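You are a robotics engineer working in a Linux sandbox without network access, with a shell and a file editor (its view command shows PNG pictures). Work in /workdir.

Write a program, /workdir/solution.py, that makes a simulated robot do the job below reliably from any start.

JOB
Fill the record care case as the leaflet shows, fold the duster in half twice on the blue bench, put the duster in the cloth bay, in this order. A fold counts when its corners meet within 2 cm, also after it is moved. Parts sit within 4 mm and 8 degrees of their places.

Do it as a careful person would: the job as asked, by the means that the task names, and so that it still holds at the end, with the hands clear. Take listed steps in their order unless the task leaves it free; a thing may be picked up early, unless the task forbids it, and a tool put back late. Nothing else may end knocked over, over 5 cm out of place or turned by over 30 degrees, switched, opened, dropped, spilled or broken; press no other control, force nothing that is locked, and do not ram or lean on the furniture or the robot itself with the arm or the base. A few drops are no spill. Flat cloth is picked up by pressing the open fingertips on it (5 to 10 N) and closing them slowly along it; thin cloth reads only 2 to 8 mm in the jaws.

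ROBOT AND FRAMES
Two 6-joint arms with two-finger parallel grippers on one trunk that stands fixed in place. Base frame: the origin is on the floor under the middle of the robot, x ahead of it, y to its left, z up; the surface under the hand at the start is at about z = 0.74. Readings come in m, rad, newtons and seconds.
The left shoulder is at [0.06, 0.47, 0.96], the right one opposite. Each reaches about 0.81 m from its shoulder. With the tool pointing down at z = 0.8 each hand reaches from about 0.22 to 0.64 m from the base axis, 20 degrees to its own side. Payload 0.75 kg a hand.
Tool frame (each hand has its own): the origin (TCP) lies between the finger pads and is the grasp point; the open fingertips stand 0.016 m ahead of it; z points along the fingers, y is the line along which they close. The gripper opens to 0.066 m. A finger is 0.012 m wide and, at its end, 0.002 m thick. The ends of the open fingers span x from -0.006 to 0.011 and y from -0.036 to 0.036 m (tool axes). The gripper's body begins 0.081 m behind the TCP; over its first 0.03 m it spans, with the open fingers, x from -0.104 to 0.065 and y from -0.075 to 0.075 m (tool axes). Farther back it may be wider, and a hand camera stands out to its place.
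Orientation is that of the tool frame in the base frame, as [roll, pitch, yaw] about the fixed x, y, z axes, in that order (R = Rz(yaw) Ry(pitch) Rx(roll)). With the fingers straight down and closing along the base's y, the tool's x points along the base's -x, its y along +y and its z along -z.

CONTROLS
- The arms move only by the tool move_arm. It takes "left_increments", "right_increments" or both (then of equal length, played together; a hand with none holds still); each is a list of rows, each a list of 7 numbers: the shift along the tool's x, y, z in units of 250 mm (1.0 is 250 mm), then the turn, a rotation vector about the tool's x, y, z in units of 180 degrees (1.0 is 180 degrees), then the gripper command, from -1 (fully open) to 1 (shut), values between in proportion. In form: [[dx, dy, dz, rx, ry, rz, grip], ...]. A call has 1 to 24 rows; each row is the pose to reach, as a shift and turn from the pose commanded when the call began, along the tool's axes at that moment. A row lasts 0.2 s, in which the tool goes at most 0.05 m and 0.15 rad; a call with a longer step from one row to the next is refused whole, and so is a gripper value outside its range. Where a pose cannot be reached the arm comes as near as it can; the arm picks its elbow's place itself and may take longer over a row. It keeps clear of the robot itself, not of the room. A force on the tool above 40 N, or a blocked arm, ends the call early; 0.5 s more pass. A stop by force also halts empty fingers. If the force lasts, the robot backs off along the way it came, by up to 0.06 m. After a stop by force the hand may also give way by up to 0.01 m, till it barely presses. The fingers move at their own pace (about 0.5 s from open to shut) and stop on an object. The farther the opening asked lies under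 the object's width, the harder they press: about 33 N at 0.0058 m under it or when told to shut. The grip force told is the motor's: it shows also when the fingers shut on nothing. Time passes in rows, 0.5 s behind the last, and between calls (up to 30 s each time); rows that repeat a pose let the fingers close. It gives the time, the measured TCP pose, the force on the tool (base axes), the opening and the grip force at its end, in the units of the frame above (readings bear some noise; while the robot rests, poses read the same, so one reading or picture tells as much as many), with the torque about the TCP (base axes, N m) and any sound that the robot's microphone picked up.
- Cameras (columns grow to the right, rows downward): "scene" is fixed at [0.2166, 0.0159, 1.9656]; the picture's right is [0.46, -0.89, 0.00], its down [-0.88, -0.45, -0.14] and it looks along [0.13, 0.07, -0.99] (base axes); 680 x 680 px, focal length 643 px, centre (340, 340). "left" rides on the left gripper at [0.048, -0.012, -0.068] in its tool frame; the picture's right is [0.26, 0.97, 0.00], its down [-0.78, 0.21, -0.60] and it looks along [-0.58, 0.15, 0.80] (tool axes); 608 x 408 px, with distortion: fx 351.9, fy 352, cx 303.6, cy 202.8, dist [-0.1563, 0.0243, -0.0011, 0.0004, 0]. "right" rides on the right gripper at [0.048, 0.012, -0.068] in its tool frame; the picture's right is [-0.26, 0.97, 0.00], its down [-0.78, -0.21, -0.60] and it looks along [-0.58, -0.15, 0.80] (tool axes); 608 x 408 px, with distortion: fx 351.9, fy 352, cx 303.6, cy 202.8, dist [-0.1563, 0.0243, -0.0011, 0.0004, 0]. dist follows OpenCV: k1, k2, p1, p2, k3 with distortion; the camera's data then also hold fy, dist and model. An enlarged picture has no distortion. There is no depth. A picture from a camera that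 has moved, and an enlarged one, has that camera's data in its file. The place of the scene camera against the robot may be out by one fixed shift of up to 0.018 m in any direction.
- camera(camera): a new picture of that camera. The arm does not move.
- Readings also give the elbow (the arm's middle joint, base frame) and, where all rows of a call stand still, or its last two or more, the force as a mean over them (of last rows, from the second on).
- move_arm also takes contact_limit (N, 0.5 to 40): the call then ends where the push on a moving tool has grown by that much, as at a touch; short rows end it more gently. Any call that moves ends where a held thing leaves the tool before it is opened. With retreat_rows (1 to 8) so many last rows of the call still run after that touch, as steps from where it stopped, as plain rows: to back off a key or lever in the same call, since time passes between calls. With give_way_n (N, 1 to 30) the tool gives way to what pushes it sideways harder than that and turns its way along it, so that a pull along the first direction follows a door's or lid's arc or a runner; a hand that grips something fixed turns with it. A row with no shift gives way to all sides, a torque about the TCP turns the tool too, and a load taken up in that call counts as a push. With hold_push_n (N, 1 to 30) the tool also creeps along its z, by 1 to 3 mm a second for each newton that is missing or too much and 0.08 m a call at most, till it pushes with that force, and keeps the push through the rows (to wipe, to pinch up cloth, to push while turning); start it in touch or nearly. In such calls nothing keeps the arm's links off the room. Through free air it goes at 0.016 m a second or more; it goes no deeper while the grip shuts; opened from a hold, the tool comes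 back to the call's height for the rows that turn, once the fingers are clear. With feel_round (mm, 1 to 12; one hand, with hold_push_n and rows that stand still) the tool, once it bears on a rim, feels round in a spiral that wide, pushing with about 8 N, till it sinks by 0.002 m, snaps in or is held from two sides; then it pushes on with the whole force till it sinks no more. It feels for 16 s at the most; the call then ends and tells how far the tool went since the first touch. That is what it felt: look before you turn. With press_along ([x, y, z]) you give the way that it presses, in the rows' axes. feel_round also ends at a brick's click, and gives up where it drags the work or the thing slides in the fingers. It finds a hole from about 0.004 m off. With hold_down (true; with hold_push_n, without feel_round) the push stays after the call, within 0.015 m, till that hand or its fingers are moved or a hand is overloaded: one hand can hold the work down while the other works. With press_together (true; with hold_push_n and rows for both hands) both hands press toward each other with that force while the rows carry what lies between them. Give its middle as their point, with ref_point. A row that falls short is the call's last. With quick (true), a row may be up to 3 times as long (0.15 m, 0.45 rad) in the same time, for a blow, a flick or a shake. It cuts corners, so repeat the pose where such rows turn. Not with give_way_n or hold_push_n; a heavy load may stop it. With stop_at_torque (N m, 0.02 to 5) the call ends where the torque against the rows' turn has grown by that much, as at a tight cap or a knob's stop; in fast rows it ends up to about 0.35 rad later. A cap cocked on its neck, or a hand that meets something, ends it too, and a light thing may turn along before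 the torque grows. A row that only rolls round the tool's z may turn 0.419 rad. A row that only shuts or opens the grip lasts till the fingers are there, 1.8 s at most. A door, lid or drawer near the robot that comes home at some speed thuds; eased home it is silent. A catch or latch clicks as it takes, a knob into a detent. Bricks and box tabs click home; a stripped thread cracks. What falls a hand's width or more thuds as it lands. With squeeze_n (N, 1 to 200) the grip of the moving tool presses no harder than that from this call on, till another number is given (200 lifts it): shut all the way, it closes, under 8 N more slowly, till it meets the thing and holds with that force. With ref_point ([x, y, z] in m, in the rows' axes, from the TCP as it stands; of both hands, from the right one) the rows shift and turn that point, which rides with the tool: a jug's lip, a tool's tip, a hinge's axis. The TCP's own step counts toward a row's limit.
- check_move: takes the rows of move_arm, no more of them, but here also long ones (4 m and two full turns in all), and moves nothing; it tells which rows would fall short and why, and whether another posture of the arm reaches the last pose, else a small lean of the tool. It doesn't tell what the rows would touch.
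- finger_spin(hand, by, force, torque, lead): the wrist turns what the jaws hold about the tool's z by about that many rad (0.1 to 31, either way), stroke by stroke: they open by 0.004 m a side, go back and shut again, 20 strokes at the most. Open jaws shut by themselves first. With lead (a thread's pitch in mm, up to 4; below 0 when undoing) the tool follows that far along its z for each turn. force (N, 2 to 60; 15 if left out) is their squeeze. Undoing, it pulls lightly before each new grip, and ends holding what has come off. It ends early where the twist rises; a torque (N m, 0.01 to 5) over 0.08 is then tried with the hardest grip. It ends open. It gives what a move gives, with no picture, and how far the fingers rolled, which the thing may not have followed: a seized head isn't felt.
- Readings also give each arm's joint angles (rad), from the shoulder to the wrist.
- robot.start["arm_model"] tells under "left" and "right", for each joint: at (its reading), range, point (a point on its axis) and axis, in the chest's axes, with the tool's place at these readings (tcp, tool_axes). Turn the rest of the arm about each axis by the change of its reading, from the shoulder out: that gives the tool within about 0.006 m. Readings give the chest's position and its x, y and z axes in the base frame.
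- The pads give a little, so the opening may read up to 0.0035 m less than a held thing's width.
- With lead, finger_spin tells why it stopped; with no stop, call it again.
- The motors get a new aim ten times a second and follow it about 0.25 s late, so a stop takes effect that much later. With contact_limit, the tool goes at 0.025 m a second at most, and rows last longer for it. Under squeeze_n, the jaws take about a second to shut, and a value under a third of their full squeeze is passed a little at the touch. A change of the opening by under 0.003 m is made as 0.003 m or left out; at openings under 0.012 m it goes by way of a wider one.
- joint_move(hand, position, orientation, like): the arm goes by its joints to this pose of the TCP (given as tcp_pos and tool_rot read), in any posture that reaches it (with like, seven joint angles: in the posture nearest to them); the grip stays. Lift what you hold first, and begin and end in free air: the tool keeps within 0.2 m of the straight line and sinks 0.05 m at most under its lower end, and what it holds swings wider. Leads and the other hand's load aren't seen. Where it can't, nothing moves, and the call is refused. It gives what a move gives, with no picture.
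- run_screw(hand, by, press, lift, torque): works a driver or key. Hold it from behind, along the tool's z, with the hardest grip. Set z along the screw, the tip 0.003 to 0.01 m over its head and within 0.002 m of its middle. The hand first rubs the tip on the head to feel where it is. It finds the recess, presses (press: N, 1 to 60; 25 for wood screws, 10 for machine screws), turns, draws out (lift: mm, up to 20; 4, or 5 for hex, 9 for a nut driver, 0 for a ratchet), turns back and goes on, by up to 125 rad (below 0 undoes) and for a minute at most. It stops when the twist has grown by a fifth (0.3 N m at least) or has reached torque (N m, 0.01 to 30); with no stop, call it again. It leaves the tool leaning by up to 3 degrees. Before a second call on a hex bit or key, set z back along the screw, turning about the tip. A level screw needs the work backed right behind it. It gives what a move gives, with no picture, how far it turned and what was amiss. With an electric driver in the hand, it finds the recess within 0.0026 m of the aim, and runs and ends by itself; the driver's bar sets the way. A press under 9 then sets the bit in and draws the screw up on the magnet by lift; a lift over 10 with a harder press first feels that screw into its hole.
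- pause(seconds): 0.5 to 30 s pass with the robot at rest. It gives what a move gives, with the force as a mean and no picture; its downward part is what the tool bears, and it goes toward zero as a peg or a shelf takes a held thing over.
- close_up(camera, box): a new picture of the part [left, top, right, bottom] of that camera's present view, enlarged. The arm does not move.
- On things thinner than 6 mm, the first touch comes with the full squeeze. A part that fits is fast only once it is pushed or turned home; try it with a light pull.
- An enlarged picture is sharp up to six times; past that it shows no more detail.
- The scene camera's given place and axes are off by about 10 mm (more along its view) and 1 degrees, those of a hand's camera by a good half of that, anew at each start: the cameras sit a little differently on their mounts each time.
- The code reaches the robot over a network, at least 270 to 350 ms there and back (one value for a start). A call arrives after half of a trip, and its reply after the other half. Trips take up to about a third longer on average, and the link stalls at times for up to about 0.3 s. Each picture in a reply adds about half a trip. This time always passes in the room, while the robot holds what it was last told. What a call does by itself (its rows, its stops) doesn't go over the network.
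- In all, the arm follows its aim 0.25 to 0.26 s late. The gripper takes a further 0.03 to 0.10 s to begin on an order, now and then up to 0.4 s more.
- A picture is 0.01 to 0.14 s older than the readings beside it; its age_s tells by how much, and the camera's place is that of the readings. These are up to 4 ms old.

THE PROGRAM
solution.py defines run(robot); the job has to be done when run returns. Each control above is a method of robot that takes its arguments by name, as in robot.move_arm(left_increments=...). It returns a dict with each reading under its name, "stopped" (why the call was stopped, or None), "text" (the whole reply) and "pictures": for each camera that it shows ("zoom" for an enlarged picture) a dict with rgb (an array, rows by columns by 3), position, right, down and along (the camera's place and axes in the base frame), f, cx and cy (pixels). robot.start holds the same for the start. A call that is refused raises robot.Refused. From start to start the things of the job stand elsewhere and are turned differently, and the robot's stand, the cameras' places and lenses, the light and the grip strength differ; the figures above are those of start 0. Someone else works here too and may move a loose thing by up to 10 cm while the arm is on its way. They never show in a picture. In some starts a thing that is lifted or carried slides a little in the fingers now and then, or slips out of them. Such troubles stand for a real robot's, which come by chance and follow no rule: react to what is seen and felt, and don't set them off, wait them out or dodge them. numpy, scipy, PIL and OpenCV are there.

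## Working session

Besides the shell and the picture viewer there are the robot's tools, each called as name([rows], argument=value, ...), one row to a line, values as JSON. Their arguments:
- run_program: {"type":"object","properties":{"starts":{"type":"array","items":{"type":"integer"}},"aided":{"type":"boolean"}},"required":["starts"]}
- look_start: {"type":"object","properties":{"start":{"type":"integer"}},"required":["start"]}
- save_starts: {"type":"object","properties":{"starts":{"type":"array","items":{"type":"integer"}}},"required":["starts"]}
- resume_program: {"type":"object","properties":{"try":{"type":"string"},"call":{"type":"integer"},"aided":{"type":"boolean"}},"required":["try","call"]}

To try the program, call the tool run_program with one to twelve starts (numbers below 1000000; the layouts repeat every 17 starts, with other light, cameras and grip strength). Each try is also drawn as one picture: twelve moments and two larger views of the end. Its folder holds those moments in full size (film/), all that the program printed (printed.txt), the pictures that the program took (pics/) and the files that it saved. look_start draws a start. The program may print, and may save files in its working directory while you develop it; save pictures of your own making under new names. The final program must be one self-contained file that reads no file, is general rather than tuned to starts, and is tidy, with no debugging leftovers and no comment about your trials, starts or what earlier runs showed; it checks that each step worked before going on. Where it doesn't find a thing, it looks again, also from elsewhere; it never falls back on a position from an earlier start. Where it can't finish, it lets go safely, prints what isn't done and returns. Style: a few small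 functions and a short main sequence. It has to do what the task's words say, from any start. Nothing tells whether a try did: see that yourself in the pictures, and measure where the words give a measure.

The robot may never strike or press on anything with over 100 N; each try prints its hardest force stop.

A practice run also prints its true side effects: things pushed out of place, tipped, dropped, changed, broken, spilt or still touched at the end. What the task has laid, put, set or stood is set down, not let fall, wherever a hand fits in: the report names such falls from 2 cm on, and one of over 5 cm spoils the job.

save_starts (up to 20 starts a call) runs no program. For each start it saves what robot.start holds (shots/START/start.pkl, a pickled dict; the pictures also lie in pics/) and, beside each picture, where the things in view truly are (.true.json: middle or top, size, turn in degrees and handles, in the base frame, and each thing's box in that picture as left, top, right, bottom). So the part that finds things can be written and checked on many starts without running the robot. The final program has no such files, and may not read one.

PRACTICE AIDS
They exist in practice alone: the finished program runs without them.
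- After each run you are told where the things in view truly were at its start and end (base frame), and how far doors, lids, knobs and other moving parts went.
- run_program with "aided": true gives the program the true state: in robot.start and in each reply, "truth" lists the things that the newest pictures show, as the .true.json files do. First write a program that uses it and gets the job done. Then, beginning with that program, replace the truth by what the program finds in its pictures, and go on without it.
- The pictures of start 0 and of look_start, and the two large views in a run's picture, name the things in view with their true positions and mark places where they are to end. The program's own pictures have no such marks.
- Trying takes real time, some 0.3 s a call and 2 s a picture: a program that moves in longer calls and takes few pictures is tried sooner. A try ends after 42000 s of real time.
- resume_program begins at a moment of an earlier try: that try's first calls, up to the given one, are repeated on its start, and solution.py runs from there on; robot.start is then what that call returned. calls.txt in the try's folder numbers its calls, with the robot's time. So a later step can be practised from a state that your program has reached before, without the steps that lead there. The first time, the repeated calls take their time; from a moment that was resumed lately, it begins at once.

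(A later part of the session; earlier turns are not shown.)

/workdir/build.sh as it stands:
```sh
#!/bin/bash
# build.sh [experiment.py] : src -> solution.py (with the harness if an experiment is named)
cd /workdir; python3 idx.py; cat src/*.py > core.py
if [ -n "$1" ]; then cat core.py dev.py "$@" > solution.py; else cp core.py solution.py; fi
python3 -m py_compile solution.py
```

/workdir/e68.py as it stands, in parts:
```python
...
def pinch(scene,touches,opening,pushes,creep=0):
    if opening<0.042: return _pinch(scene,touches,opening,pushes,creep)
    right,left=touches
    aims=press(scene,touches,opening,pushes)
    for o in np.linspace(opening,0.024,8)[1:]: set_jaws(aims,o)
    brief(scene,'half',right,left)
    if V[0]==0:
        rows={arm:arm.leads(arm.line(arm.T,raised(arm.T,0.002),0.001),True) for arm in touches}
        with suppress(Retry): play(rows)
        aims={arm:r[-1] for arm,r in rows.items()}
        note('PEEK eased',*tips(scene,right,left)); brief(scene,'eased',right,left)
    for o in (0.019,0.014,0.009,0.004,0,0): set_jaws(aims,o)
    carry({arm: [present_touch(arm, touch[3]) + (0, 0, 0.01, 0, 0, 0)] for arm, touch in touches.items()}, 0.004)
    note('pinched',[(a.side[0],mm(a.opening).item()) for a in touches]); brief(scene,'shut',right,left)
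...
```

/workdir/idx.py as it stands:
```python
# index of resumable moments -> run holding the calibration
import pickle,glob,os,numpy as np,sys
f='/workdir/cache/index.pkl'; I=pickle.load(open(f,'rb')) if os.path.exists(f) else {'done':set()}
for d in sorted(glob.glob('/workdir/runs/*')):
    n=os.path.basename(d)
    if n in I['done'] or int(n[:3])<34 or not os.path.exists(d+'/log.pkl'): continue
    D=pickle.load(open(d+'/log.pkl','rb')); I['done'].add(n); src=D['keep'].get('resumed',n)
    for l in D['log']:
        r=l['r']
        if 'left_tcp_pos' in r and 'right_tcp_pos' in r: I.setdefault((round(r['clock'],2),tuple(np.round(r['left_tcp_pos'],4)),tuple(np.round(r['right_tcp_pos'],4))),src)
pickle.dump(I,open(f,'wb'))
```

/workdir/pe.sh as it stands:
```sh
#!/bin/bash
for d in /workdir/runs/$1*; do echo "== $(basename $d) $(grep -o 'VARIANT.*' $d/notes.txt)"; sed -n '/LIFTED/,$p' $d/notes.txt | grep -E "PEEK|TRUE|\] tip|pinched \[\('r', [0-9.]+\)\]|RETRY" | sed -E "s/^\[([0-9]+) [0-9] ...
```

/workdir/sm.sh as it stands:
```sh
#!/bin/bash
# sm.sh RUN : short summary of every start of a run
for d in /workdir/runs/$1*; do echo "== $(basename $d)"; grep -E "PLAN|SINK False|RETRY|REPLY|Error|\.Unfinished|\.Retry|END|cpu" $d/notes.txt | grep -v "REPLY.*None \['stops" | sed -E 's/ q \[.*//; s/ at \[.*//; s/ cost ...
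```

```bash
cd /workdir; ./pe.sh 152 | grep -v -E "END|\] tip"
```

```text
== 152_start167 VARIANT 1
361 released [[180,372,2],[-118,367,2],[-119,369,1],[181,370,1]] d [298 299 2 2 299 300] top 0.747
384 PEEK half [r 23.5 28 l 23.1 22] far [164,372] [2,-3] near [-99,367] [0,2]
396 PEEK shut [r 1.9 -2 l 9.0 -1] far [162,359] [10,-8] near [-91,363] [0,2]
411 released [[-135,375,1],[-121,367,3],[-178,273,-6],[-177,276,-12]] d [ 16 111 108 110 108 7] top 0.768
== 152_start168 VARIANT 0
345 released [[187,372,2],[-111,374,1],[-113,372,1],[185,371,1]] d [298 300 2 3 296 298] top 0.75
370 PEEK half [r 22.4 24 l 22.8 22] far [171,369] [-1,0] near [-94,374] [-2,0]
371 PEEK eased [35,241,3] [37,361,3]
374 PEEK eased [r 22.4 1 l 22.0 -5] far [171,369] [-1,0] near [-94,374] [-2,0]
384 PEEK shut [r 2.4 0 l 4.8 -2] far [171,367] [-1,0] near [-95,374] [-2,0]
400 released [[-114,386,1],[-125,384,4],[-128,384,2],[-129,378,1]] d [12 14 17 4 8 6] top 0.754
420 tip [-9,1,0]
435 pinched [r 2.4]
446 released [[82,148,7],[76,151,10],[76,156,8],[74,156,7]] d [ 7 10 11 5 6 2] top 0.758
== 152_start169 VARIANT 0
336 released [[178,369,2],[-120,365,1],[-122,363,1],[177,367,1]] d [298 300 2 3 297 299] top 0.748
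362 PEEK half [r 24.0 26 l 24.0 22] far [164,366] [-1,0] near [-102,366] [-2,-1]
363 PEEK eased [30,232,4] [31,356,4]
366 PEEK eased [r 22.8 0 l 23.2 -1] far [164,363] [-1,-1] near [-101,367] [-2,0]
376 PEEK shut [r 1.6 0 l 2.8 -1] far [164,345] [-1,0] near [-78,382] [-22,-9]
391 released [[-121,369,1],[-116,392,1],[-133,384,1],[-129,365,1]] d [24 19 9 19 30 19] top 0.763
== 152_start170 VARIANT 1
370 released [[185,369,2],[-113,370,1],[-114,369,1],[185,369,1]] d [298 299 1 1 298 299] top 0.749
394 PEEK half [r 23.8 28 l 23.0 20] far [171,364] [-1,0] near [-92,374] [-1,-1]
405 PEEK shut [r 2.0 0 l 3.1 -1] far [164,355] [3,1] near [-79,382] [-16,-8]
420 released [[-122,372,1],[-115,388,3],[-128,380,2],[-127,371,2]] d [18 10 5 15 21 9] top 0.757
440 tip [-17,-5,0]
456 pinched [r 2.0]
467 released [[4,179,26],[17,178,31],[5,180,39],[0,179,33]] d [14 13 8 15 17 8] top 0.796
== 152_start171 VARIANT 0
355 released [[182,377,2],[-116,369,2],[-116,369,1],[183,376,1]] d [298 298 2 1 299 299] top 0.749
378 PEEK half [r 23.8 26 l 23.2 17] far [166,373] [2,-1] near [-97,370] [0,1]
379 PEEK eased [36,239,4] [36,360,5]
382 PEEK eased [r 21.4 -2 l 23.8 -7] far [168,372] [2,-1] near [-97,370] [0,1]
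392 PEEK shut [r 2.2 -2 l 2.7 -2] far [166,375] [1,-1] near [-72,382] [-22,-9]
407 released [[-118,384,1],[-116,385,4],[-128,381,2],[-124,380,1]] d [ 4 10 7 13 10 4] top 0.754
427 tip [-10,1,0]
445 pinched [r 2.3]
456 released [[85,141,7],[79,140,10],[78,148,9],[82,144,7]] d [ 7 10 4 8 6 6] top 0.759
== 152_start172 VARIANT 1
351 released [[184,374,2],[-115,370,1],[-116,368,1],[182,373,1]] d [299 300 2 2 297 298] top 0.752
377 PEEK half [r 24.2 24 l 22.9 22] far [166,374] [0,-1] near [-97,370] [-2,0]
389 PEEK shut [r 1.8 -3 l 2.3 0] far [143,377] [15,-8] near [-88,372] [-4,-1]
405 released [[-87,395,1],[-111,404,1],[-127,395,1],[-129,368,1]] d [26 40 50 18 40 27] top 0.769
425 tip [-17,8,0]
442 pinched [r 1.8]
453 released [[76,123,7],[62,150,7],[55,169,7],[36,170,7]] d [30 51 62 20 33 19] top 0.77
== 152_start173 VARIANT 0
312 released [[182,374,2],[-117,369,2],[-117,370,1],[181,372,1]] d [299 299 2 1 298 298] top 0.749
339 PEEK half [r 23.8 25 l 23.5 21] far [165,372] [0,0] near [-99,369] [-2,1]
340 PEEK eased [34,237,3] [36,360,2]
343 PEEK eased [r 24.1 -4 l 23.1 -1] far [165,372] [0,-1] near [-98,370] [-2,1]
353 PEEK shut [r 2.0 -3 l 3.1 0] far [151,370] [15,-14] near [-99,369] [-1,1]
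368 released [[-114,375,1],[-132,379,2],[-132,381,1],[-128,357,1]] d [18 19 23 2 22 24] top 0.768
388 tip [-17,-2,0]
413 released [[-114,375,1],[-130,374,2],[-132,376,1],[-128,357,1]] d [16 18 23 3 17 19] top 0.76
426 tip [-8,2,0]
443 pinched [r 1.7]
454 released [[57,171,7],[51,175,19],[49,179,21],[36,179,18]] d [14 18 25 5 16 13] top 0.77
== 152_start174 VARIANT 1
378 released [[184,373,2],[-114,367,1],[-117,361,1],[182,372,1]] d [298 301 2 7 296 299] top 0.754
402 PEEK half [r 23.9 27 l 23.6 21] far [167,370] [-2,1] near [-96,368] [-3,-4]
414 PEEK shut [r 2.3 -1 l 2.5 -3] far [147,374] [18,-12] near [-83,373] [-15,-11]
429 released [[-118,368,1],[-111,392,1],[-127,383,1],[-124,361,1]] d [25 17 9 18 34 22] top 0.755
== 152_start175 VARIANT 0
382 released [[182,374,2],[-117,374,1],[-119,371,1],[180,371,1]] d [299 301 4 4 297 299] top 0.753
407 PEEK half [r 23.9 29 l 23.2 19] far [163,373] [0,-1] near [-99,373] [-3,-1]
408 PEEK eased [32,242,5] [32,362,1]
411 PEEK eased [r 22.3 -3 l 22.6 0] far [163,372] [-1,-1] near [-100,381] [-2,0]
421 PEEK shut [r 2.2 0 l 2.5 -2] far [140,392] [19,-15] near [-89,378] [-14,-5]
436 released [[-116,386,1],[-115,385,3],[-130,378,2],[-130,373,1]] d [ 2 16 19 17 19 5] top 0.763
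456 tip [-8,0,0]
472 pinched [r 1.5]
483 released [[47,176,7],[44,175,17],[32,178,29],[31,179,29]] d [10 27 27 17 18 1] top 0.769
== 152_start176 VARIANT 0
330 released [[180,376,2],[-117,372,1],[-120,371,1],[179,375,1]] d [297 300 2 3 296 299] top 0.75
353 PEEK half [r 22.4 27 l 23.4 18] far [163,372] [0,-2] near [-100,371] [-2,1]
354 PEEK eased [29,242,7] [33,362,5]
357 PEEK eased [r 24.4 0 l 23.8 -1] far [164,369] [1,-2] near [-100,376] [-2,1]
367 PEEK shut [r 2.3 -2 l 2.5 0] far [164,367] [0,-1] near [-96,372] [-3,0]
383 released [[-124,372,1],[-127,372,4],[-132,372,2],[-130,367,1]] d [4 8 8 5 7 5] top 0.754
403 tip [-11,-1,0]
418 pinched [r 2.5]
429 released [[93,130,7],[94,131,10],[94,136,8],[92,135,7]] d [3 6 5 5 5 2] top 0.76
== 152_start177 VARIANT 1
280 released [[180,564,2],[-116,556,1],[-119,555,1],[179,563,1]] d [296 299 2 3 295 298] top 0.75
304 PEEK half [r 23.8 28 l 23.4 22] far [166,559] [-1,0] near [-95,563] [-1,1]
315 PEEK shut [r 1.7 -2 l 2.6 -3] far [142,559] [18,-16] near [-86,561] [-15,-9]
331 released [[-98,559,1],[-116,576,1],[-130,570,1],[-124,523,1]] d [25 34 44 15 54 47] top 0.772
351 tip [-26,1,0]
368 pinched [r 2.0]
380 released [[53,157,7],[42,171,11],[36,179,14],[29,179,9]] d [18 29 33 10 15 9] top 0.77
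== 152_start178 VARIANT 1
332 released [[183,372,2],[-115,369,1],[-114,372,1],[185,368,1]] d [298 297 5 3 300 299] top 0.752
357 PEEK half [r 23.2 27 l 24.0 22] far [170,370] [2,-3] near [-95,369] [1,2]
369 PEEK shut [r 1.6 -1 l 10.0 -2] far [164,355] [10,-6] near [-88,373] [1,2]
385 released [[-126,339,1],[-117,377,1],[-161,250,0],[14,279,1]] d [ 39 96 152 134 164 177] top 0.776
```

```bash
cd /workdir && cat pk.py; grep -n "PEEK" runs/152_start169/notes.txt runs/152_start171/notes.txt runs/152_start173/notes.txt | cut -c1-90; ls runs/152_start169/pics | tail -30 | tr '\n' ' '
```

```text
# pk.py cols height run:n,n ... : montage of the pictures of calls n (harness numbering)
import sys
from tools import *
ims=[];lab=[];H=int(sys.argv[2])
for a in sys.argv[3:]:
    r,ns=a.split(':'); d=rd(r)[-1]; D=load(d); allv=[v['n'] for v in D['views']]
    calls=[l['n'] for l in D['log'] if l['call'] in ('camera','close_up')]
    fs=sorted([f for f in glob.glob(d+'/pics/*.png') if not os.path.basename(f).startswith('000')],key=lambda f:int(os.path.basename(f).split('_')[0]))
    for n in ns.split(','):
        sel=[c for c in calls if int(n.split('-')[0])<=c<=int(n.split('-')[-1])] if '-' in n else [max(c for c in calls if c<=int(n))]
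        for c in sel:
            im=cv2.imread(fs[calls.index(c)-len(calls)])[...,::-1]; ims.append(cv2.resize(im,(H*im.shape[1]//im.shape[0],H),interpolation=cv2.INTER_AREA)); lab.append('%s:%d'%(r[:3],c))
mont(ims,int(sys.argv[1]),'v/a.png',labels=lab,scale=1)
runs/152_start169/notes.txt:216:[362 874] PEEK half [('r', 24.0, 26), ('l', 24.0, 22)] far
runs/152_start169/notes.txt:217:[363 878] PEEK eased [30,232,4] [31,356,4]
runs/152_start169/notes.txt:218:[366 878] PEEK eased [('r', 22.8, 0), ('l', 23.2, -1)] far
runs/152_start169/notes.txt:220:[376 890] PEEK shut [('r', 1.6, 0), ('l', 2.8, -1)] far [1
runs/152_start171/notes.txt:231:[378 930] PEEK half [('r', 23.8, 26), ('l', 23.2, 17)] far
runs/152_start171/notes.txt:232:[379 934] PEEK eased [36,239,4] [36,360,5]
runs/152_start171/notes.txt:233:[382 934] PEEK eased [('r', 21.4, -2), ('l', 23.8, -7)] fa
runs/152_start171/notes.txt:235:[392 946] PEEK shut [('r', 2.2, -2), ('l', 2.7, -2)] far [
runs/152_start173/notes.txt:189:[339 832] PEEK half [('r', 23.8, 25), ('l', 23.5, 21)] far
runs/152_start173/notes.txt:190:[340 836] PEEK eased [34,237,3] [36,360,2]
runs/152_start173/notes.txt:191:[343 836] PEEK eased [('r', 24.1, -4), ('l', 23.1, -1)] fa
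runs/152_start173/notes.txt:193:[353 848] PEEK shut [('r', 2.0, -3), ('l', 3.1, 0)] far [1
386_left.json 386_left.png 394_scene.json 394_scene.png 406_zoom.json 406_zoom.png 407_right.json 407_right.png 408_left.json 408_left.png 410_zoom.json 410_zoom.png 411_right.json 411_right.png 412_left.json 412_left.png 420_zoom.json 420_zoom.png 421_right.json 421_right.png 422_left.json 422_left.png 424_scene.json 424_scene.png 437_zoom.json 437_zoom.png 438_scene.json 438_scene.png 441_left.json 441_left.png 
```

```bash
cd /workdir && python3 pk.py 3 400 152_start169:364-366,374-376 152_start171:390-392 152_start173:351-353
```

```text
(no output)
```

View /workdir/v/a.png

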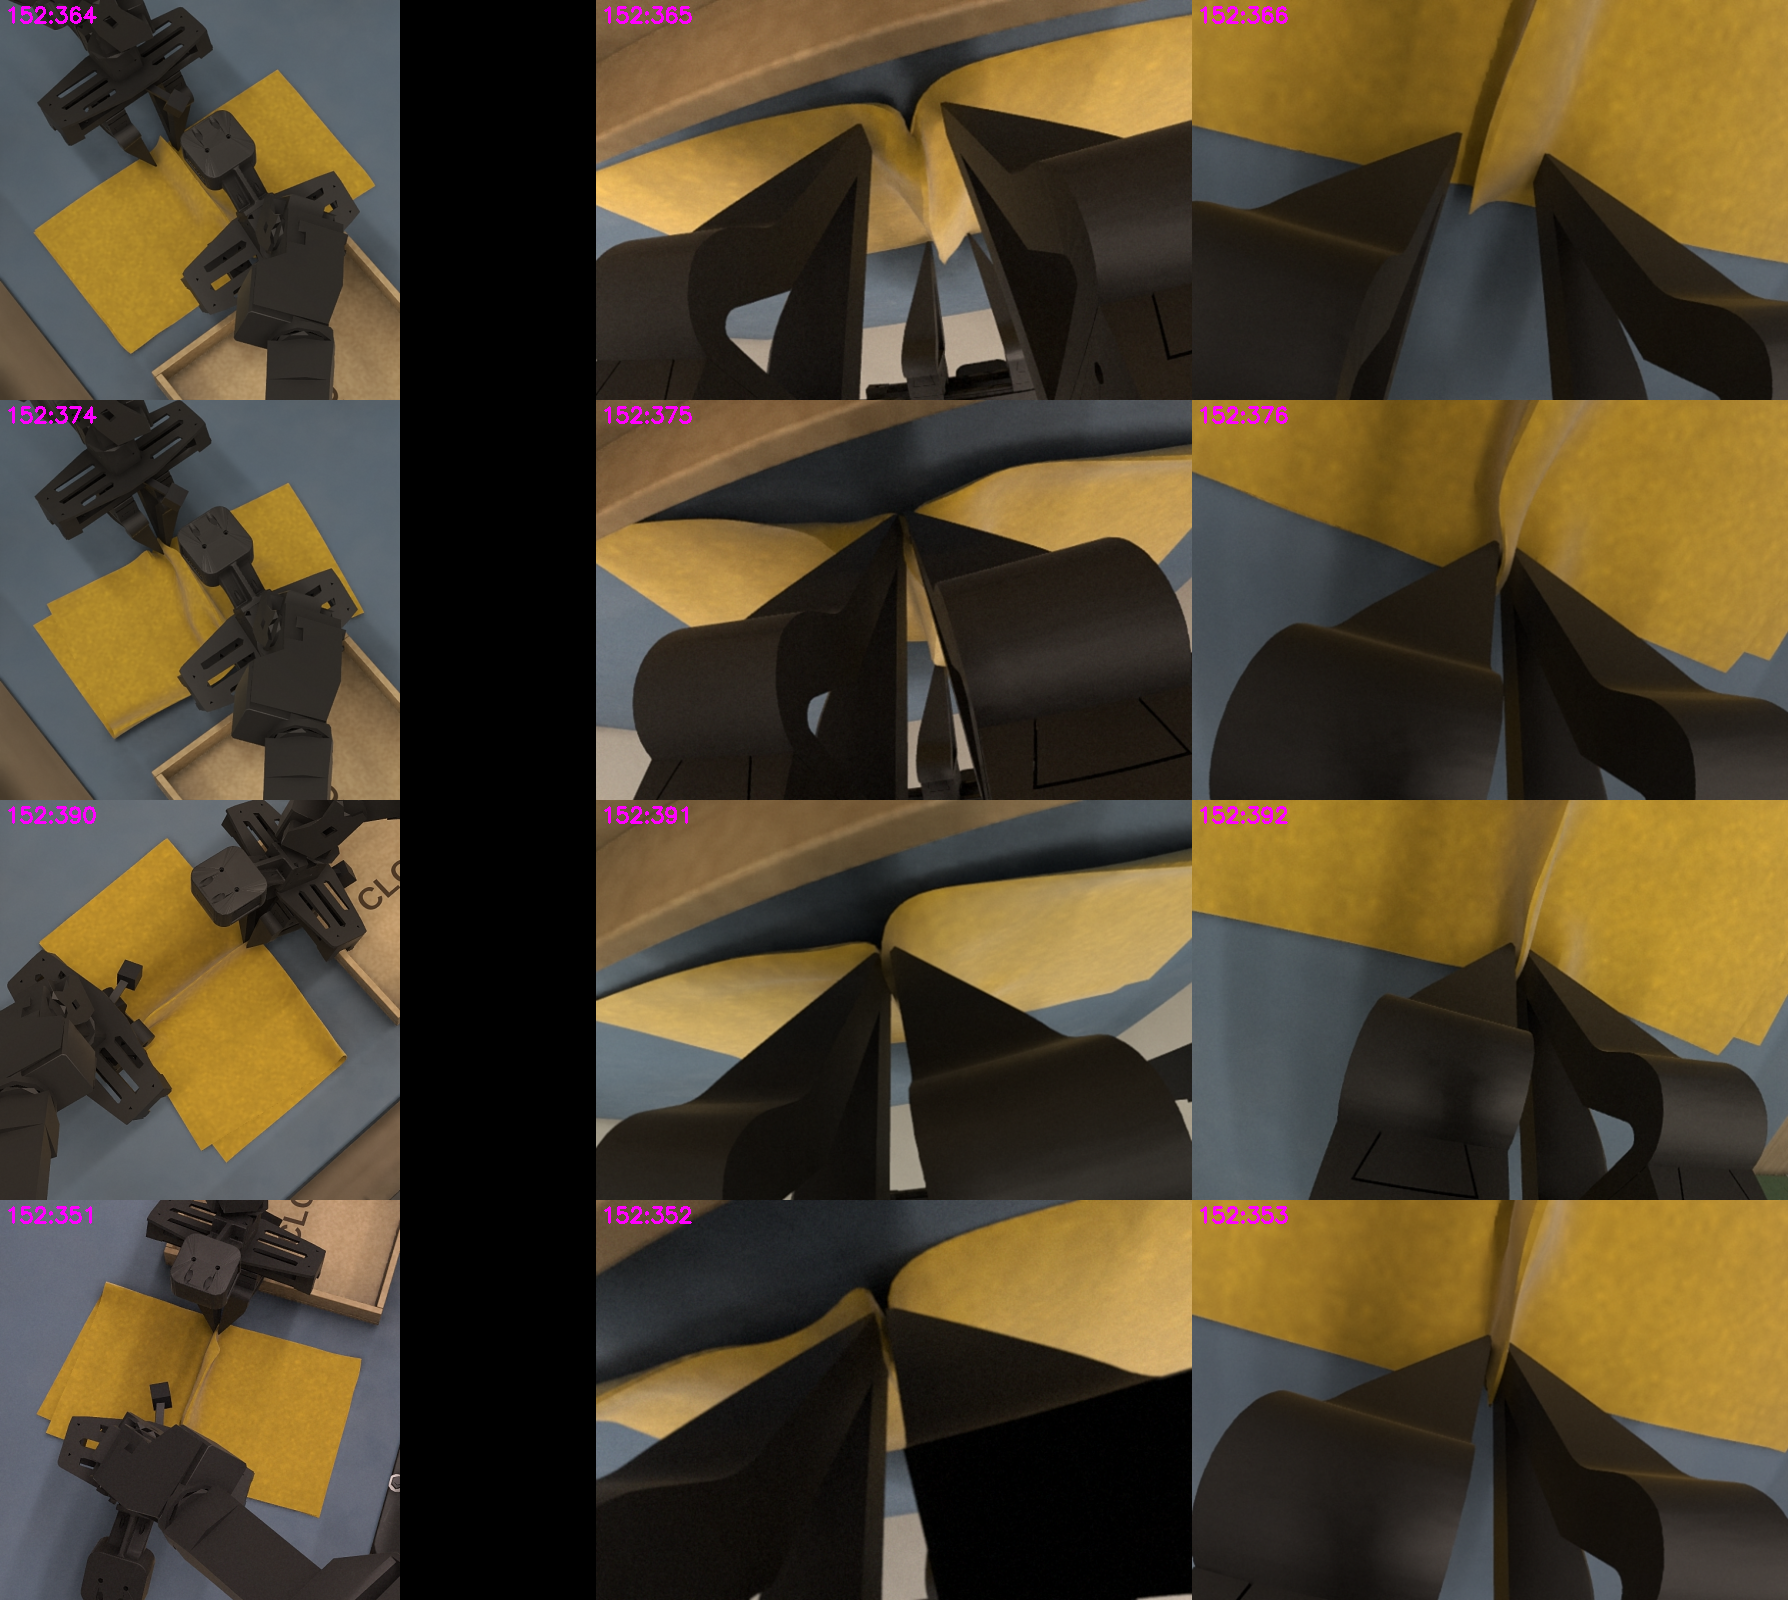

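```bash
cd /workdir
sed -i 's/    if V\[0\]==0:/    if 1:/; s/raised(arm.T,0.002),0.001/raised(arm.T,(0.005,0.008)[V[0]]),0.0015/; s/for o in (0.019,0.014,0.009,0.004,0,0): set_jaws(aims,o)/for o in (0.017,0.01,0.004,0,0): set_jaws(aims,o)\n    brief(scene,"closed",right,left)/' e68.py; echo 0 > cache/variant; ./build.sh tr.py trc.py e68.py
```

```text
(no output)
```

run_program(starts=[179,180,181,182,183,184,185,186], aided=true)

```text
start 179: the program ran to its end; ended at 967 s after 400 calls; force stops 0; side effects: none; picture: runs/153_start179/film.png
truly, at the start (base frame, m): wash bottle middle [0.633, -0.164, 0.788], turned -69.0 degrees; stylus fluid bottle middle [0.695, -0.207, 0.771], turned -76.0 degrees; stylus brush middle [0.576, -0.209, 0.761], turned -60.0 degrees; record weight middle [0.642, -0.058, 0.762], turned -104.0 degrees; single adapter middle [0.543, -0.126, 0.754], turned -114.0 degrees; bubble level middle [0.549, -0.278, 0.753], turned -62.0 degrees; record brush middle [0.564, 0.064, 0.755], turned -78.0 degrees; spare stylus pod middle [0.644, -0.343, 0.756], turned -113.0 degrees; duster middle [0.47, 0.271, 0.742], its own corners [[0.301, 0.39, 0.741], [0.341, 0.115, 0.741], [0.637, 0.146, 0.741], [0.594, 0.438, 0.741]], 98% lying open; blue bench top [0.625, 0.1, 0.74], turned -90.0 degrees; cloth bay top [0.4, -0.071, 0.746], turned -90.0 degrees; record care case middle [0.4, -0.155, 0.755], turned -90.0 degrees
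truly, at the end (base frame, m): wash bottle middle [0.466, -0.202, 0.794], turned -24.0 degrees; stylus fluid bottle middle [0.467, -0.257, 0.777], turned -30.0 degrees; stylus brush middle [0.467, -0.31, 0.767], turned 1.0 degrees; record weight middle [0.401, -0.204, 0.768], turned -74.0 degrees; single adapter middle [0.4, -0.265, 0.76], turned -54.0 degrees; bubble level middle [0.4, -0.313, 0.759], turned 29.0 degrees; record brush middle [0.335, -0.225, 0.761], turned -90.0 degrees; spare stylus pod middle [0.335, -0.309, 0.762], turned -180.0 degrees; duster middle [0.335, 0.119, 0.748], its own corners [[0.272, 0.226, 0.741], [0.273, 0.226, 0.742], [0.339, 0.114, 0.741], [0.36, 0.12, 0.741]], 31% lying open; blue bench top [0.625, 0.1, 0.74], turned -90.0 degrees; cloth bay top [0.4, -0.071, 0.746], turned -90.0 degrees
Stopped: the duster's corners do not meet. Not done: fold the duster twice; put the duster in its bay.

start 180: the program ran to its end; ended at 532 s after 192 calls; force stops 0; side effects: none; picture: runs/153_start180/film.png
truly, at the start (base frame, m): wash bottle middle [0.626, -0.09, 0.788], turned -96.0 degrees; stylus fluid bottle middle [0.606, -0.249, 0.771], turned -94.0 degrees; stylus brush middle [0.486, -0.365, 0.761], turned -86.0 degrees; record weight middle [0.555, -0.09, 0.762], turned -82.0 degrees; single adapter middle [0.629, -0.157, 0.754], turned -88.0 degrees; bubble level middle [0.549, -0.235, 0.753], turned -74.0 degrees; record brush middle [0.542, 0.041, 0.755], turned -88.0 degrees; spare stylus pod middle [0.611, -0.318, 0.756], turned -96.0 degrees; duster middle [0.47, 0.271, 0.742], its own corners [[0.301, 0.39, 0.741], [0.341, 0.115, 0.741], [0.637, 0.146, 0.741], [0.594, 0.438, 0.741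]], 98% lying open; blue bench top [0.625, 0.1, 0.74], turned -90.0 degrees; cloth bay top [0.4, -0.071, 0.746], turned -90.0 degrees; record care case middle [0.4, -0.155, 0.755], turned -90.0 degrees
truly, at the end (base frame, m): wash bottle middle [0.626, -0.09, 0.788], turned -96.0 degrees; stylus fluid bottle middle [0.606, -0.249, 0.771], turned -94.0 degrees; stylus brush middle [0.486, -0.365, 0.761], turned -86.0 degrees; record weight middle [0.4, -0.203, 0.768], turned -52.0 degrees; single adapter middle [0.4, -0.263, 0.76], turned 152.0 degrees; bubble level middle [0.4, -0.313, 0.759], turned 17.0 degrees; record brush middle [0.466, -0.022, 0.773], turned -83.0 degrees; spare stylus pod middle [0.334, -0.309, 0.762], turned 1.0 degrees; duster middle [0.47, 0.271, 0.742], its own corners [[0.301, 0.39, 0.741], [0.341, 0.115, 0.741], [0.637, 0.146, 0.741], [0.594, 0.438, 0.741]], 98% lying open; blue bench top [0.625, 0.1, 0.74], turned -90.0 degrees; cloth bay top [0.4, -0.071, 0.746], turned -90.0 degrees
Stopped: the record brush is out of reach. Not done: fill the case; fold the duster twice; put the duster in its bay.

start 181: the program ran to its end; ended at 960 s after 385 calls; force stops 0; side effects: none; picture: runs/153_start181/film.png
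truly, at the start (base frame, m): wash bottle middle [0.615, -0.135, 0.788], turned -82.0 degrees; stylus fluid bottle middle [0.616, -0.207, 0.771], turned -72.0 degrees; stylus brush middle [0.572, -0.339, 0.761], turned -104.0 degrees; record weight middle [0.55, -0.083, 0.762], turned -79.0 degrees; single adapter middle [0.558, -0.165, 0.754], turned -93.0 degrees; bubble level middle [0.545, -0.278, 0.753], turned -67.0 degrees; record brush middle [0.564, 0.022, 0.755], turned -92.0 degrees; spare stylus pod middle [0.611, -0.286, 0.756], turned -49.0 degrees; duster middle [0.47, 0.271, 0.742], its own corners [[0.301, 0.39, 0.741], [0.341, 0.115, 0.741], [0.637, 0.146, 0.741], [0.594, 0.438, 0.741]], 98% lying open; blue bench top [0.625, 0.1, 0.74], turned -90.0 degrees; cloth bay top [0.4, -0.071, 0.746], turned -90.0 degrees; record care case middle [0.4, -0.155, 0.755], turned -90.0 degrees
truly, at the end (base frame, m): wash bottle middle [0.467, -0.201, 0.794], turned -36.0 degrees; stylus fluid bottle middle [0.467, -0.256, 0.777], turned -116.0 degrees; stylus brush middle [0.467, -0.309, 0.767], turned -27.0 degrees; record weight middle [0.4, -0.204, 0.768], turned -32.0 degrees; single adapter middle [0.4, -0.262, 0.76], turned -47.0 degrees; bubble level middle [0.402, -0.312, 0.759], turned 9.0 degrees; record brush middle [0.335, -0.224, 0.761], turned -90.0 degrees; spare stylus pod middle [0.335, -0.308, 0.762], turned 0.0 degrees; duster middle [0.355, 0.16, 0.743], its own corners [[0.299, 0.224, 0.741], [0.287, 0.244, 0.741], [0.271, 0.236, 0.741], [0.283, 0.212, 0.741]], 29% lying open; blue bench top [0.625, 0.1, 0.74], turned -90.0 degrees; cloth bay top [0.401, -0.071, 0.746], turned -90.0 degrees
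Stopped: the duster's corners do not meet. Not done: fold the duster twice; put the duster in its bay.

start 182: the program ran to its end; ended at 951 s after 392 calls; force stops 0; side effects: none; picture: runs/153_start182/film.png
truly, at the start (base frame, m): wash bottle middle [0.63, -0.158, 0.788], turned -56.0 degrees; stylus fluid bottle middle [0.603, -0.238, 0.771], turned -107.0 degrees; stylus brush middle [0.643, -0.224, 0.761], turned -90.0 degrees; record weight middle [0.63, -0.063, 0.762], turned -98.0 degrees; single adapter middle [0.547, -0.183, 0.754], turned -65.0 degrees; bubble level middle [0.534, -0.263, 0.753], turned -95.0 degrees; record brush middle [0.571, 0.073, 0.755], turned -97.0 degrees; spare stylus pod middle [0.634, -0.311, 0.756], turned -86.0 degrees; duster middle [0.47, 0.271, 0.742], its own corners [[0.301, 0.39, 0.741], [0.341, 0.115, 0.741], [0.637, 0.146, 0.741], [0.594, 0.438, 0.741]], 98% lying open; blue bench top [0.625, 0.1, 0.74], turned -90.0 degrees; cloth bay top [0.4, -0.071, 0.746], turned -90.0 degrees
truly, at the end (base frame, m): wash bottle middle [0.47, -0.201, 0.794], turned -11.0 degrees; stylus fluid bottle middle [0.47, -0.256, 0.777], turned -137.0 degrees; stylus brush middle [0.471, -0.308, 0.767], turned -27.0 degrees; record weight middle [0.403, -0.204, 0.768], turned -53.0 degrees; single adapter middle [0.402, -0.264, 0.76], turned 9.0 degrees; bubble level middle [0.404, -0.312, 0.759], turned -4.0 degrees; record brush middle [0.337, -0.225, 0.761], turned -90.0 degrees; spare stylus pod middle [0.338, -0.31, 0.762], turned 0.0 degrees; duster middle [0.336, 0.134, 0.745], its own corners [[0.267, 0.209, 0.741], [0.27, 0.215, 0.741], [0.232, 0.131, 0.741], [0.233, 0.121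, 0.739]], 31% lying open; blue bench top [0.625, 0.1, 0.74], turned -90.0 degrees; cloth bay top [0.402, -0.071, 0.746], turned -90.0 degrees
Stopped: the duster's outline was not found. Not done: fold the duster twice; put the duster in its bay.

start 183: the program ran to its end; ended at 990 s after 408 calls; force stops 0; side effects: none; picture: runs/153_start183/film.png
truly, at the start (base frame, m): wash bottle middle [0.638, -0.094, 0.788], turned -111.0 degrees; stylus fluid bottle middle [0.619, -0.221, 0.771], turned -73.0 degrees; stylus brush middle [0.531, -0.366, 0.761], turned -85.0 degrees; record weight middle [0.562, -0.07, 0.762], turned -89.0 degrees; single adapter middle [0.553, -0.191, 0.754], turned -86.0 degrees; bubble level middle [0.539, -0.275, 0.753], turned -87.0 degrees; record brush middle [0.565, 0.021, 0.755], turned -96.0 degrees; spare stylus pod middle [0.662, -0.292, 0.756], turned -109.0 degrees; duster middle [0.47, 0.271, 0.742], its own corners [[0.301, 0.39, 0.741], [0.341, 0.115, 0.741], [0.637, 0.146, 0.741], [0.594, 0.438, 0.741]], 98% lying open; blue bench top [0.625, 0.1, 0.74], turned -90.0 degrees; cloth bay top [0.4, -0.071, 0.746], turned -90.0 degrees; record care case middle [0.4, -0.155, 0.755], turned -90.0 degrees
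truly, at the end (base frame, m): wash bottle middle [0.466, -0.201, 0.794], turned -6.0 degrees; stylus fluid bottle middle [0.465, -0.256, 0.777], turned -118.0 degrees; stylus brush middle [0.467, -0.309, 0.767], turned 35.0 degrees; record weight middle [0.4, -0.203, 0.768], turned -59.0 degrees; single adapter middle [0.4, -0.264, 0.76], turned 19.0 degrees; bubble level middle [0.401, -0.313, 0.759], turned 2.0 degrees; record brush middle [0.333, -0.225, 0.761], turned -90.0 degrees; spare stylus pod middle [0.333, -0.309, 0.762], turned -180.0 degrees; duster middle [0.342, 0.134, 0.744], its own corners [[0.269, 0.207, 0.741], [0.28, 0.213, 0.741], [0.236, 0.143, 0.744], [0.239, 0.135, 0.736]], 30% lying open; blue bench top [0.625, 0.1, 0.74], turned -90.0 degrees; cloth bay top [0.4, -0.071, 0.746], turned -90.0 degrees
Stopped: the duster's corners do not meet. Not done: fold the duster twice; put the duster in its bay.

start 184: the program ran to its end; ended at 1048 s after 433 calls; force stops 0; side effects: none; picture: runs/153_start184/film.png
truly, at the start (base frame, m): wash bottle middle [0.625, -0.058, 0.788], turned -72.0 degrees; stylus fluid bottle middle [0.605, -0.256, 0.771], turned -117.0 degrees; stylus brush middle [0.532, -0.353, 0.761], turned -94.0 degrees; record weight middle [0.547, -0.085, 0.762], turned -90.0 degrees; single adapter middle [0.579, -0.168, 0.754], turned -84.0 degrees; bubble level middle [0.556, -0.245, 0.753], turned -100.0 degrees; record brush middle [0.548, 0.014, 0.755], turned -105.0 degrees; spare stylus pod middle [0.616, -0.315, 0.756], turned -105.0 degrees; duster middle [0.47, 0.271, 0.742], its own corners [[0.301, 0.39, 0.741], [0.341, 0.115, 0.741], [0.637, 0.146, 0.741], [0.594,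 0.439, 0.741]], 98% lying open; blue bench top [0.625, 0.1, 0.74], turned -90.0 degrees; cloth bay top [0.4, -0.071, 0.746], turned -90.0 degrees; record care case middle [0.4, -0.155, 0.755], turned -90.0 degrees
truly, at the end (base frame, m): wash bottle middle [0.467, -0.202, 0.794], turned 47.0 degrees; stylus fluid bottle middle [0.467, -0.257, 0.777], turned -149.0 degrees; stylus brush middle [0.466, -0.309, 0.767], turned 25.0 degrees; record weight middle [0.4, -0.205, 0.768], turned -61.0 degrees; single adapter middle [0.4, -0.264, 0.76], turned -26.0 degrees; bubble level middle [0.399, -0.313, 0.759], turned 4.0 degrees; record brush middle [0.335, -0.226, 0.761], turned -90.0 degrees; spare stylus pod middle [0.334, -0.309, 0.762], turned -89.0 degrees; duster middle [0.394, -0.06, 0.751], its own corners [[0.474, 0.015, 0.747], [0.45, 0.008, 0.75], [0.434, 0.023, 0.755], [0.449, 0.023, 0.759]], 28% lying open; blue bench top [0.625, 0.1, 0.74], turned -90.0 degrees; cloth bay top [0.4, -0.071, 0.746], turned -90.0 degrees

start 185: the program ran to its end; ended at 1212 s after 510 calls; force stops 0; side effects: none; picture: runs/153_start185/film.png
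truly, at the start (base frame, m): wash bottle middle [0.535, -0.074, 0.788], turned -87.0 degrees; stylus fluid bottle middle [0.601, -0.242, 0.771], turned -55.0 degrees; stylus brush middle [0.53, -0.347, 0.761], turned -104.0 degrees; record weight middle [0.599, -0.072, 0.762], turned -87.0 degrees; single adapter middle [0.55, -0.168, 0.754], turned -98.0 degrees; bubble level middle [0.639, -0.189, 0.753], turned -92.0 degrees; record brush middle [0.595, 0.032, 0.755], turned -62.0 degrees; spare stylus pod middle [0.613, -0.309, 0.756], turned -64.0 degrees; duster middle [0.47, 0.271, 0.742], its own corners [[0.301, 0.39, 0.741], [0.341, 0.115, 0.741], [0.637, 0.146, 0.741], [0.594, 0.438, 0.741]], 98% lying open; blue bench top [0.625, 0.1, 0.74], turned -90.0 degrees; cloth bay top [0.4, -0.071, 0.746], turned -90.0 degrees; record care case middle [0.4, -0.155, 0.755], turned -90.0 degrees
truly, at the end (base frame, m): wash bottle middle [0.467, -0.199, 0.794], turned -102.0 degrees; stylus fluid bottle middle [0.468, -0.256, 0.777], turned -84.0 degrees; stylus brush middle [0.467, -0.309, 0.767], turned 2.0 degrees; record weight middle [0.402, -0.203, 0.768], turned -56.0 degrees; single adapter middle [0.402, -0.264, 0.76], turned -22.0 degrees; bubble level middle [0.401, -0.311, 0.759], turned 135.0 degrees; record brush middle [0.335, -0.224, 0.761], turned -91.0 degrees; spare stylus pod middle [0.335, -0.309, 0.762], turned 0.0 degrees; duster middle [0.389, -0.072, 0.749], its own corners [[0.466, -0.006, 0.747], [0.449, -0.001, 0.75], [0.448, 0.005, 0.749], [0.461, 0.005, 0.747]], 27% lying open; blue bench top [0.625, 0.1, 0.74], turned -90.0 degrees; cloth bay top [0.401, -0.07, 0.746], turned -90.0 degrees

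start 186: the program ran to its end; ended at 421 s after 166 calls; force stops 0; side effects: none; picture: runs/153_start186/film.png
truly, at the start (base frame, m): wash bottle middle [0.649, -0.145, 0.788], turned -81.0 degrees; stylus fluid bottle middle [0.598, -0.219, 0.771], turned -103.0 degrees; stylus brush middle [0.595, -0.339, 0.761], turned -55.0 degrees; record weight middle [0.63, -0.061, 0.762], turned -107.0 degrees; single adapter middle [0.55, -0.142, 0.754], turned -84.0 degrees; bubble level middle [0.562, -0.269, 0.753], turned -77.0 degrees; record brush middle [0.574, 0.05, 0.755], turned -65.0 degrees; spare stylus pod middle [0.635, -0.287, 0.756], turned -115.0 degrees; duster middle [0.47, 0.271, 0.742], its own corners [[0.301, 0.39, 0.741], [0.341, 0.115, 0.741], [0.637, 0.146, 0.741], [0.594, 0.438, 0.741]], 98% lying open; blue bench top [0.625, 0.1, 0.74], turned -90.0 degrees; cloth bay top [0.4, -0.071, 0.746], turned -90.0 degrees; record care case middle [0.4, -0.155, 0.755], turned -90.0 degrees
truly, at the end (base frame, m): wash bottle middle [0.649, -0.145, 0.788], turned -81.0 degrees; stylus fluid bottle middle [0.598, -0.219, 0.771], turned -103.0 degrees; stylus brush middle [0.595, -0.339, 0.761], turned -55.0 degrees; record weight middle [0.398, -0.205, 0.768], turned -62.0 degrees; single adapter middle [0.398, -0.265, 0.76], turned -26.0 degrees; bubble level middle [0.399, -0.313, 0.759], turned -16.0 degrees; record brush middle [0.544, 0.027, 0.755], turned -65.0 degrees; spare stylus pod middle [0.334, -0.309, 0.762], turned 180.0 degrees; duster middle [0.47, 0.271, 0.742], its own corners [[0.301, 0.39, 0.741], [0.341, 0.115, 0.741], [0.637, 0.146, 0.741], [0.594, 0.438, 0.741]], 98% lying open; blue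 bench top [0.625, 0.1, 0.74], turned -90.0 degrees; cloth bay top [0.399, -0.072, 0.746], turned -90.0 degrees
Stopped: the record brush is out of reach. Not done: fill the case; fold the duster twice; put the duster in its bay.
```

```bash
cd /workdir; ./pe.sh 153 | grep -v -E "END|\] tip"; ./sm.sh 153_start180; ./sm.sh 153_start186
```

```text
== 153_start179 VARIANT 0
338 released [[183,372,2],[-115,365,2],[-114,367,1],[185,371,1]] d [298 297 2 2 300 299] top 0.744
361 PEEK half [r 23.4 25 l 23.8 16] far [166,368] [2,0] near [-97,367] [1,2]
362 PEEK eased [33,235,7] [34,357,5]
365 PEEK eased [r 24.5 0 l 24.5 -1] far [168,368] [2,0] near [-98,370] [1,2]
373 PEEK closed [r 1.4 0 l 1.8 -1] far [170,367] [3,-1] near [-91,373] [-2,0]
377 PEEK shut [r 1.4 -3 l 1.8 0] far [168,367] [4,-2] near [-90,373] [-3,0]
393 released [[-128,381,1],[-127,381,2],[-61,269,1],[-40,275,1]] d [ 1 131 138 130 137 22] top 0.773
== 153_start180 
== 153_start181 VARIANT 1
324 released [[185,370,2],[-114,371,1],[-112,374,1],[187,367,1]] d [299 297 4 4 301 299] top 0.75
347 PEEK half [r 22.8 28 l 24.0 22] far [170,366] [4,-3] near [-93,375] [2,3]
348 PEEK eased [34,234,5] [39,358,7]
351 PEEK eased [r 25.2 0 l 24.0 -2] far [171,362] [4,-3] near [-93,381] [2,3]
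359 PEEK closed [r 2.2 0 l 2.4 0] far [157,366] [13,-11] near [-72,395] [-17,-6]
363 PEEK shut [r 2.2 -2 l 2.4 -2] far [154,364] [14,-11] near [-72,395] [-18,-5]
378 released [[-102,379,1],[-114,399,1],[-130,391,1],[-118,367,1]] d [23 30 20 18 32 27] top 0.763
== 153_start182 VARIANT 1
321 released [[177,373,2],[-121,370,1],[-121,371,1],[178,371,1]] d [298 298 2 1 299 299] top 0.749
346 PEEK half [r 22.4 27 l 24.4 24] far [162,372] [1,-2] near [-103,371] [0,1]
347 PEEK eased [26,236,3] [31,361,7]
350 PEEK eased [r 24.8 -3 l 24.8 -1] far [161,370] [2,-1] near [-105,371] [0,1]
358 PEEK closed [r 2.4 0 l 2.0 -1] far [163,370] [1,-2] near [-100,375] [-6,-3]
362 PEEK shut [r 2.4 -4 l 2.0 -2] far [160,367] [3,-2] near [-99,375] [-6,-3]
377 released [[-135,364,1],[-132,370,1],[-170,286,1],[-169,276,-1]] d [ 7 85 94 92 101 10] top 0.76
== 153_start183 VARIANT 0
341 released [[181,372,2],[-117,366,1],[-119,365,1],[180,371,1]] d [298 300 2 2 297 299] top 0.751
367 PEEK half [r 24.1 28 l 22.9 18] far [166,372] [-1,0] near [-97,369] [-3,-1]
368 PEEK eased [31,238,3] [31,359,5]
371 PEEK eased [r 24.1 -2 l 22.5 -2] far [165,373] [-1,0] near [-98,369] [-2,-1]
379 PEEK closed [r 2.7 0 l 10.9 0] far [163,371] [-1,0] near [-92,375] [-8,-4]
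383 PEEK shut [r 2.7 0 l 10.9 -2] far [161,370] [0,0] near [-93,376] [-8,-5]
399 released [[-131,362,1],[-120,368,1],[-164,298,4],[-161,290,-4]] d [13 72 78 83 88 12] top 0.778
== 153_start184 VARIANT 0
321 released [[181,376,2],[-117,367,2],[-117,369,1],[181,374,1]] d [298 298 2 2 298 298] top 0.746
346 PEEK half [r 24.4 27 l 22.4 21] far [165,379] [0,-1] near [-97,376] [-2,2]
347 PEEK eased [35,240,3] [32,361,6]
350 PEEK eased [r 22.0 -1 l 25.1 0] far [167,376] [0,-1] near [-101,375] [-2,1]
358 PEEK closed [r 1.8 2 l 1.8 -1] far [168,370] [3,-2] near [-96,368] [-4,1]
362 PEEK shut [r 1.8 -2 l 1.8 -1] far [165,371] [5,-3] near [-95,369] [-4,1]
377 released [[-130,380,1],[-126,376,2],[-142,364,2],[-143,369,1]] d [ 6 20 17 20 18 5] top 0.765
397 tip [-9,1,0]
414 pinched [r 1.8]
425 released [[74,170,7],[50,163,10],[34,178,15],[49,178,19]] d [25 42 29 22 18 16] top 0.766
== 153_start185 VARIANT 1
348 released [[185,375,2],[-114,370,2],[-113,373,1],[185,373,1]] d [299 298 2 3 299 298] top 0.747
371 PEEK half [r 23.0 25 l 24.3 18] far [169,371] [1,-1] near [-96,372] [0,2]
372 PEEK eased [35,240,11] [39,360,12]
375 PEEK eased [r 24.0 -1 l 24.6 -1] far [171,368] [1,-1] near [-95,373] [0,3]
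384 PEEK closed [r 0.0 1 l 4.5 2] far [173,364] [1,0] near [-95,377] [0,2]
385 RETRY cloth Retrythe duster is not in the jaws [0.0045 0.0]
397 released [[171,368,2],[-95,377,2],[-96,379,1],[171,368,1]] d [266 267 1 2 266 267] top 0.767
421 PEEK half [r 23.0 30 l 23.4 20] far [155,367] [2,-2] near [-76,377] [0,1]
422 PEEK eased [29,239,4] [39,361,8]
425 PEEK eased [r 24.3 -1 l 24.3 -1] far [156,365] [2,-1] near [-77,377] [-1,2]
433 PEEK closed [r 2.6 0 l 3.2 0] far [157,365] [1,-1] near [-79,365] [-2,1]
437 PEEK shut [r 2.6 -2 l 3.2 -2] far [154,366] [1,-1] near [-79,364] [-2,2]
453 released [[-107,380,1],[-114,364,4],[-117,365,3],[-116,374,1]] d [18 18 11 3 11 9] top 0.763
473 tip [-22,6,0]
491 pinched [r 2.6]
502 released [[65,148,7],[48,153,10],[47,159,9],[60,159,7]] d [18 21 12 6 14 13] top 0.774
== 153_start186 
== 153_start180
52 bl R 0.18 t0.0; 72 sa R 0.69 t27.5; x; x; 109 rw drag R -0.06 t20.6; 126 rw R 0.82 t7.0; 150 ssp R 0.48 t3.4; 171 rb set_down L 1.53 t30.9; 177 REPLY move_arm stopped in row 12 (L hand): the held thing left the tool; the commanded pose is now the mea; 177 RETRY rb 'stopped in row 12 (L hand): the held thing left the tool; the commanded pose is now the measured; <run_path>.Unfinished: the record brush is out of reach; 192 cpu 20.661291155999997; 
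== 153_start186
49 bl R 0.18 t0.0; 66 sa R 0.26 t6.9; 87 rw drag R -0.11 t44.7; 102 rw R 0.99 t13.7; 125 ssp R 1.20 t24.1; 146 rb set_down L 1.25 t30.9; 153 REPLY move_arm stopped in row 9 (L hand): the held thing left the tool; the commanded pose is now the meas; 153 RETRY rb 'stopped in row 9 (L hand): the held thing left the tool; the commanded pose is now the measured ; <run_path>.Unfinished: the record brush is out of reach; 166 cpu 17.591901171; 
```

```bash
cd /workdir
python3 pk.py 3 400 153_start179:361,365,373 153_start182:346,350,358 153_start183:367,371,379 153_start184:346,350,358
```

```text
(no output)
```

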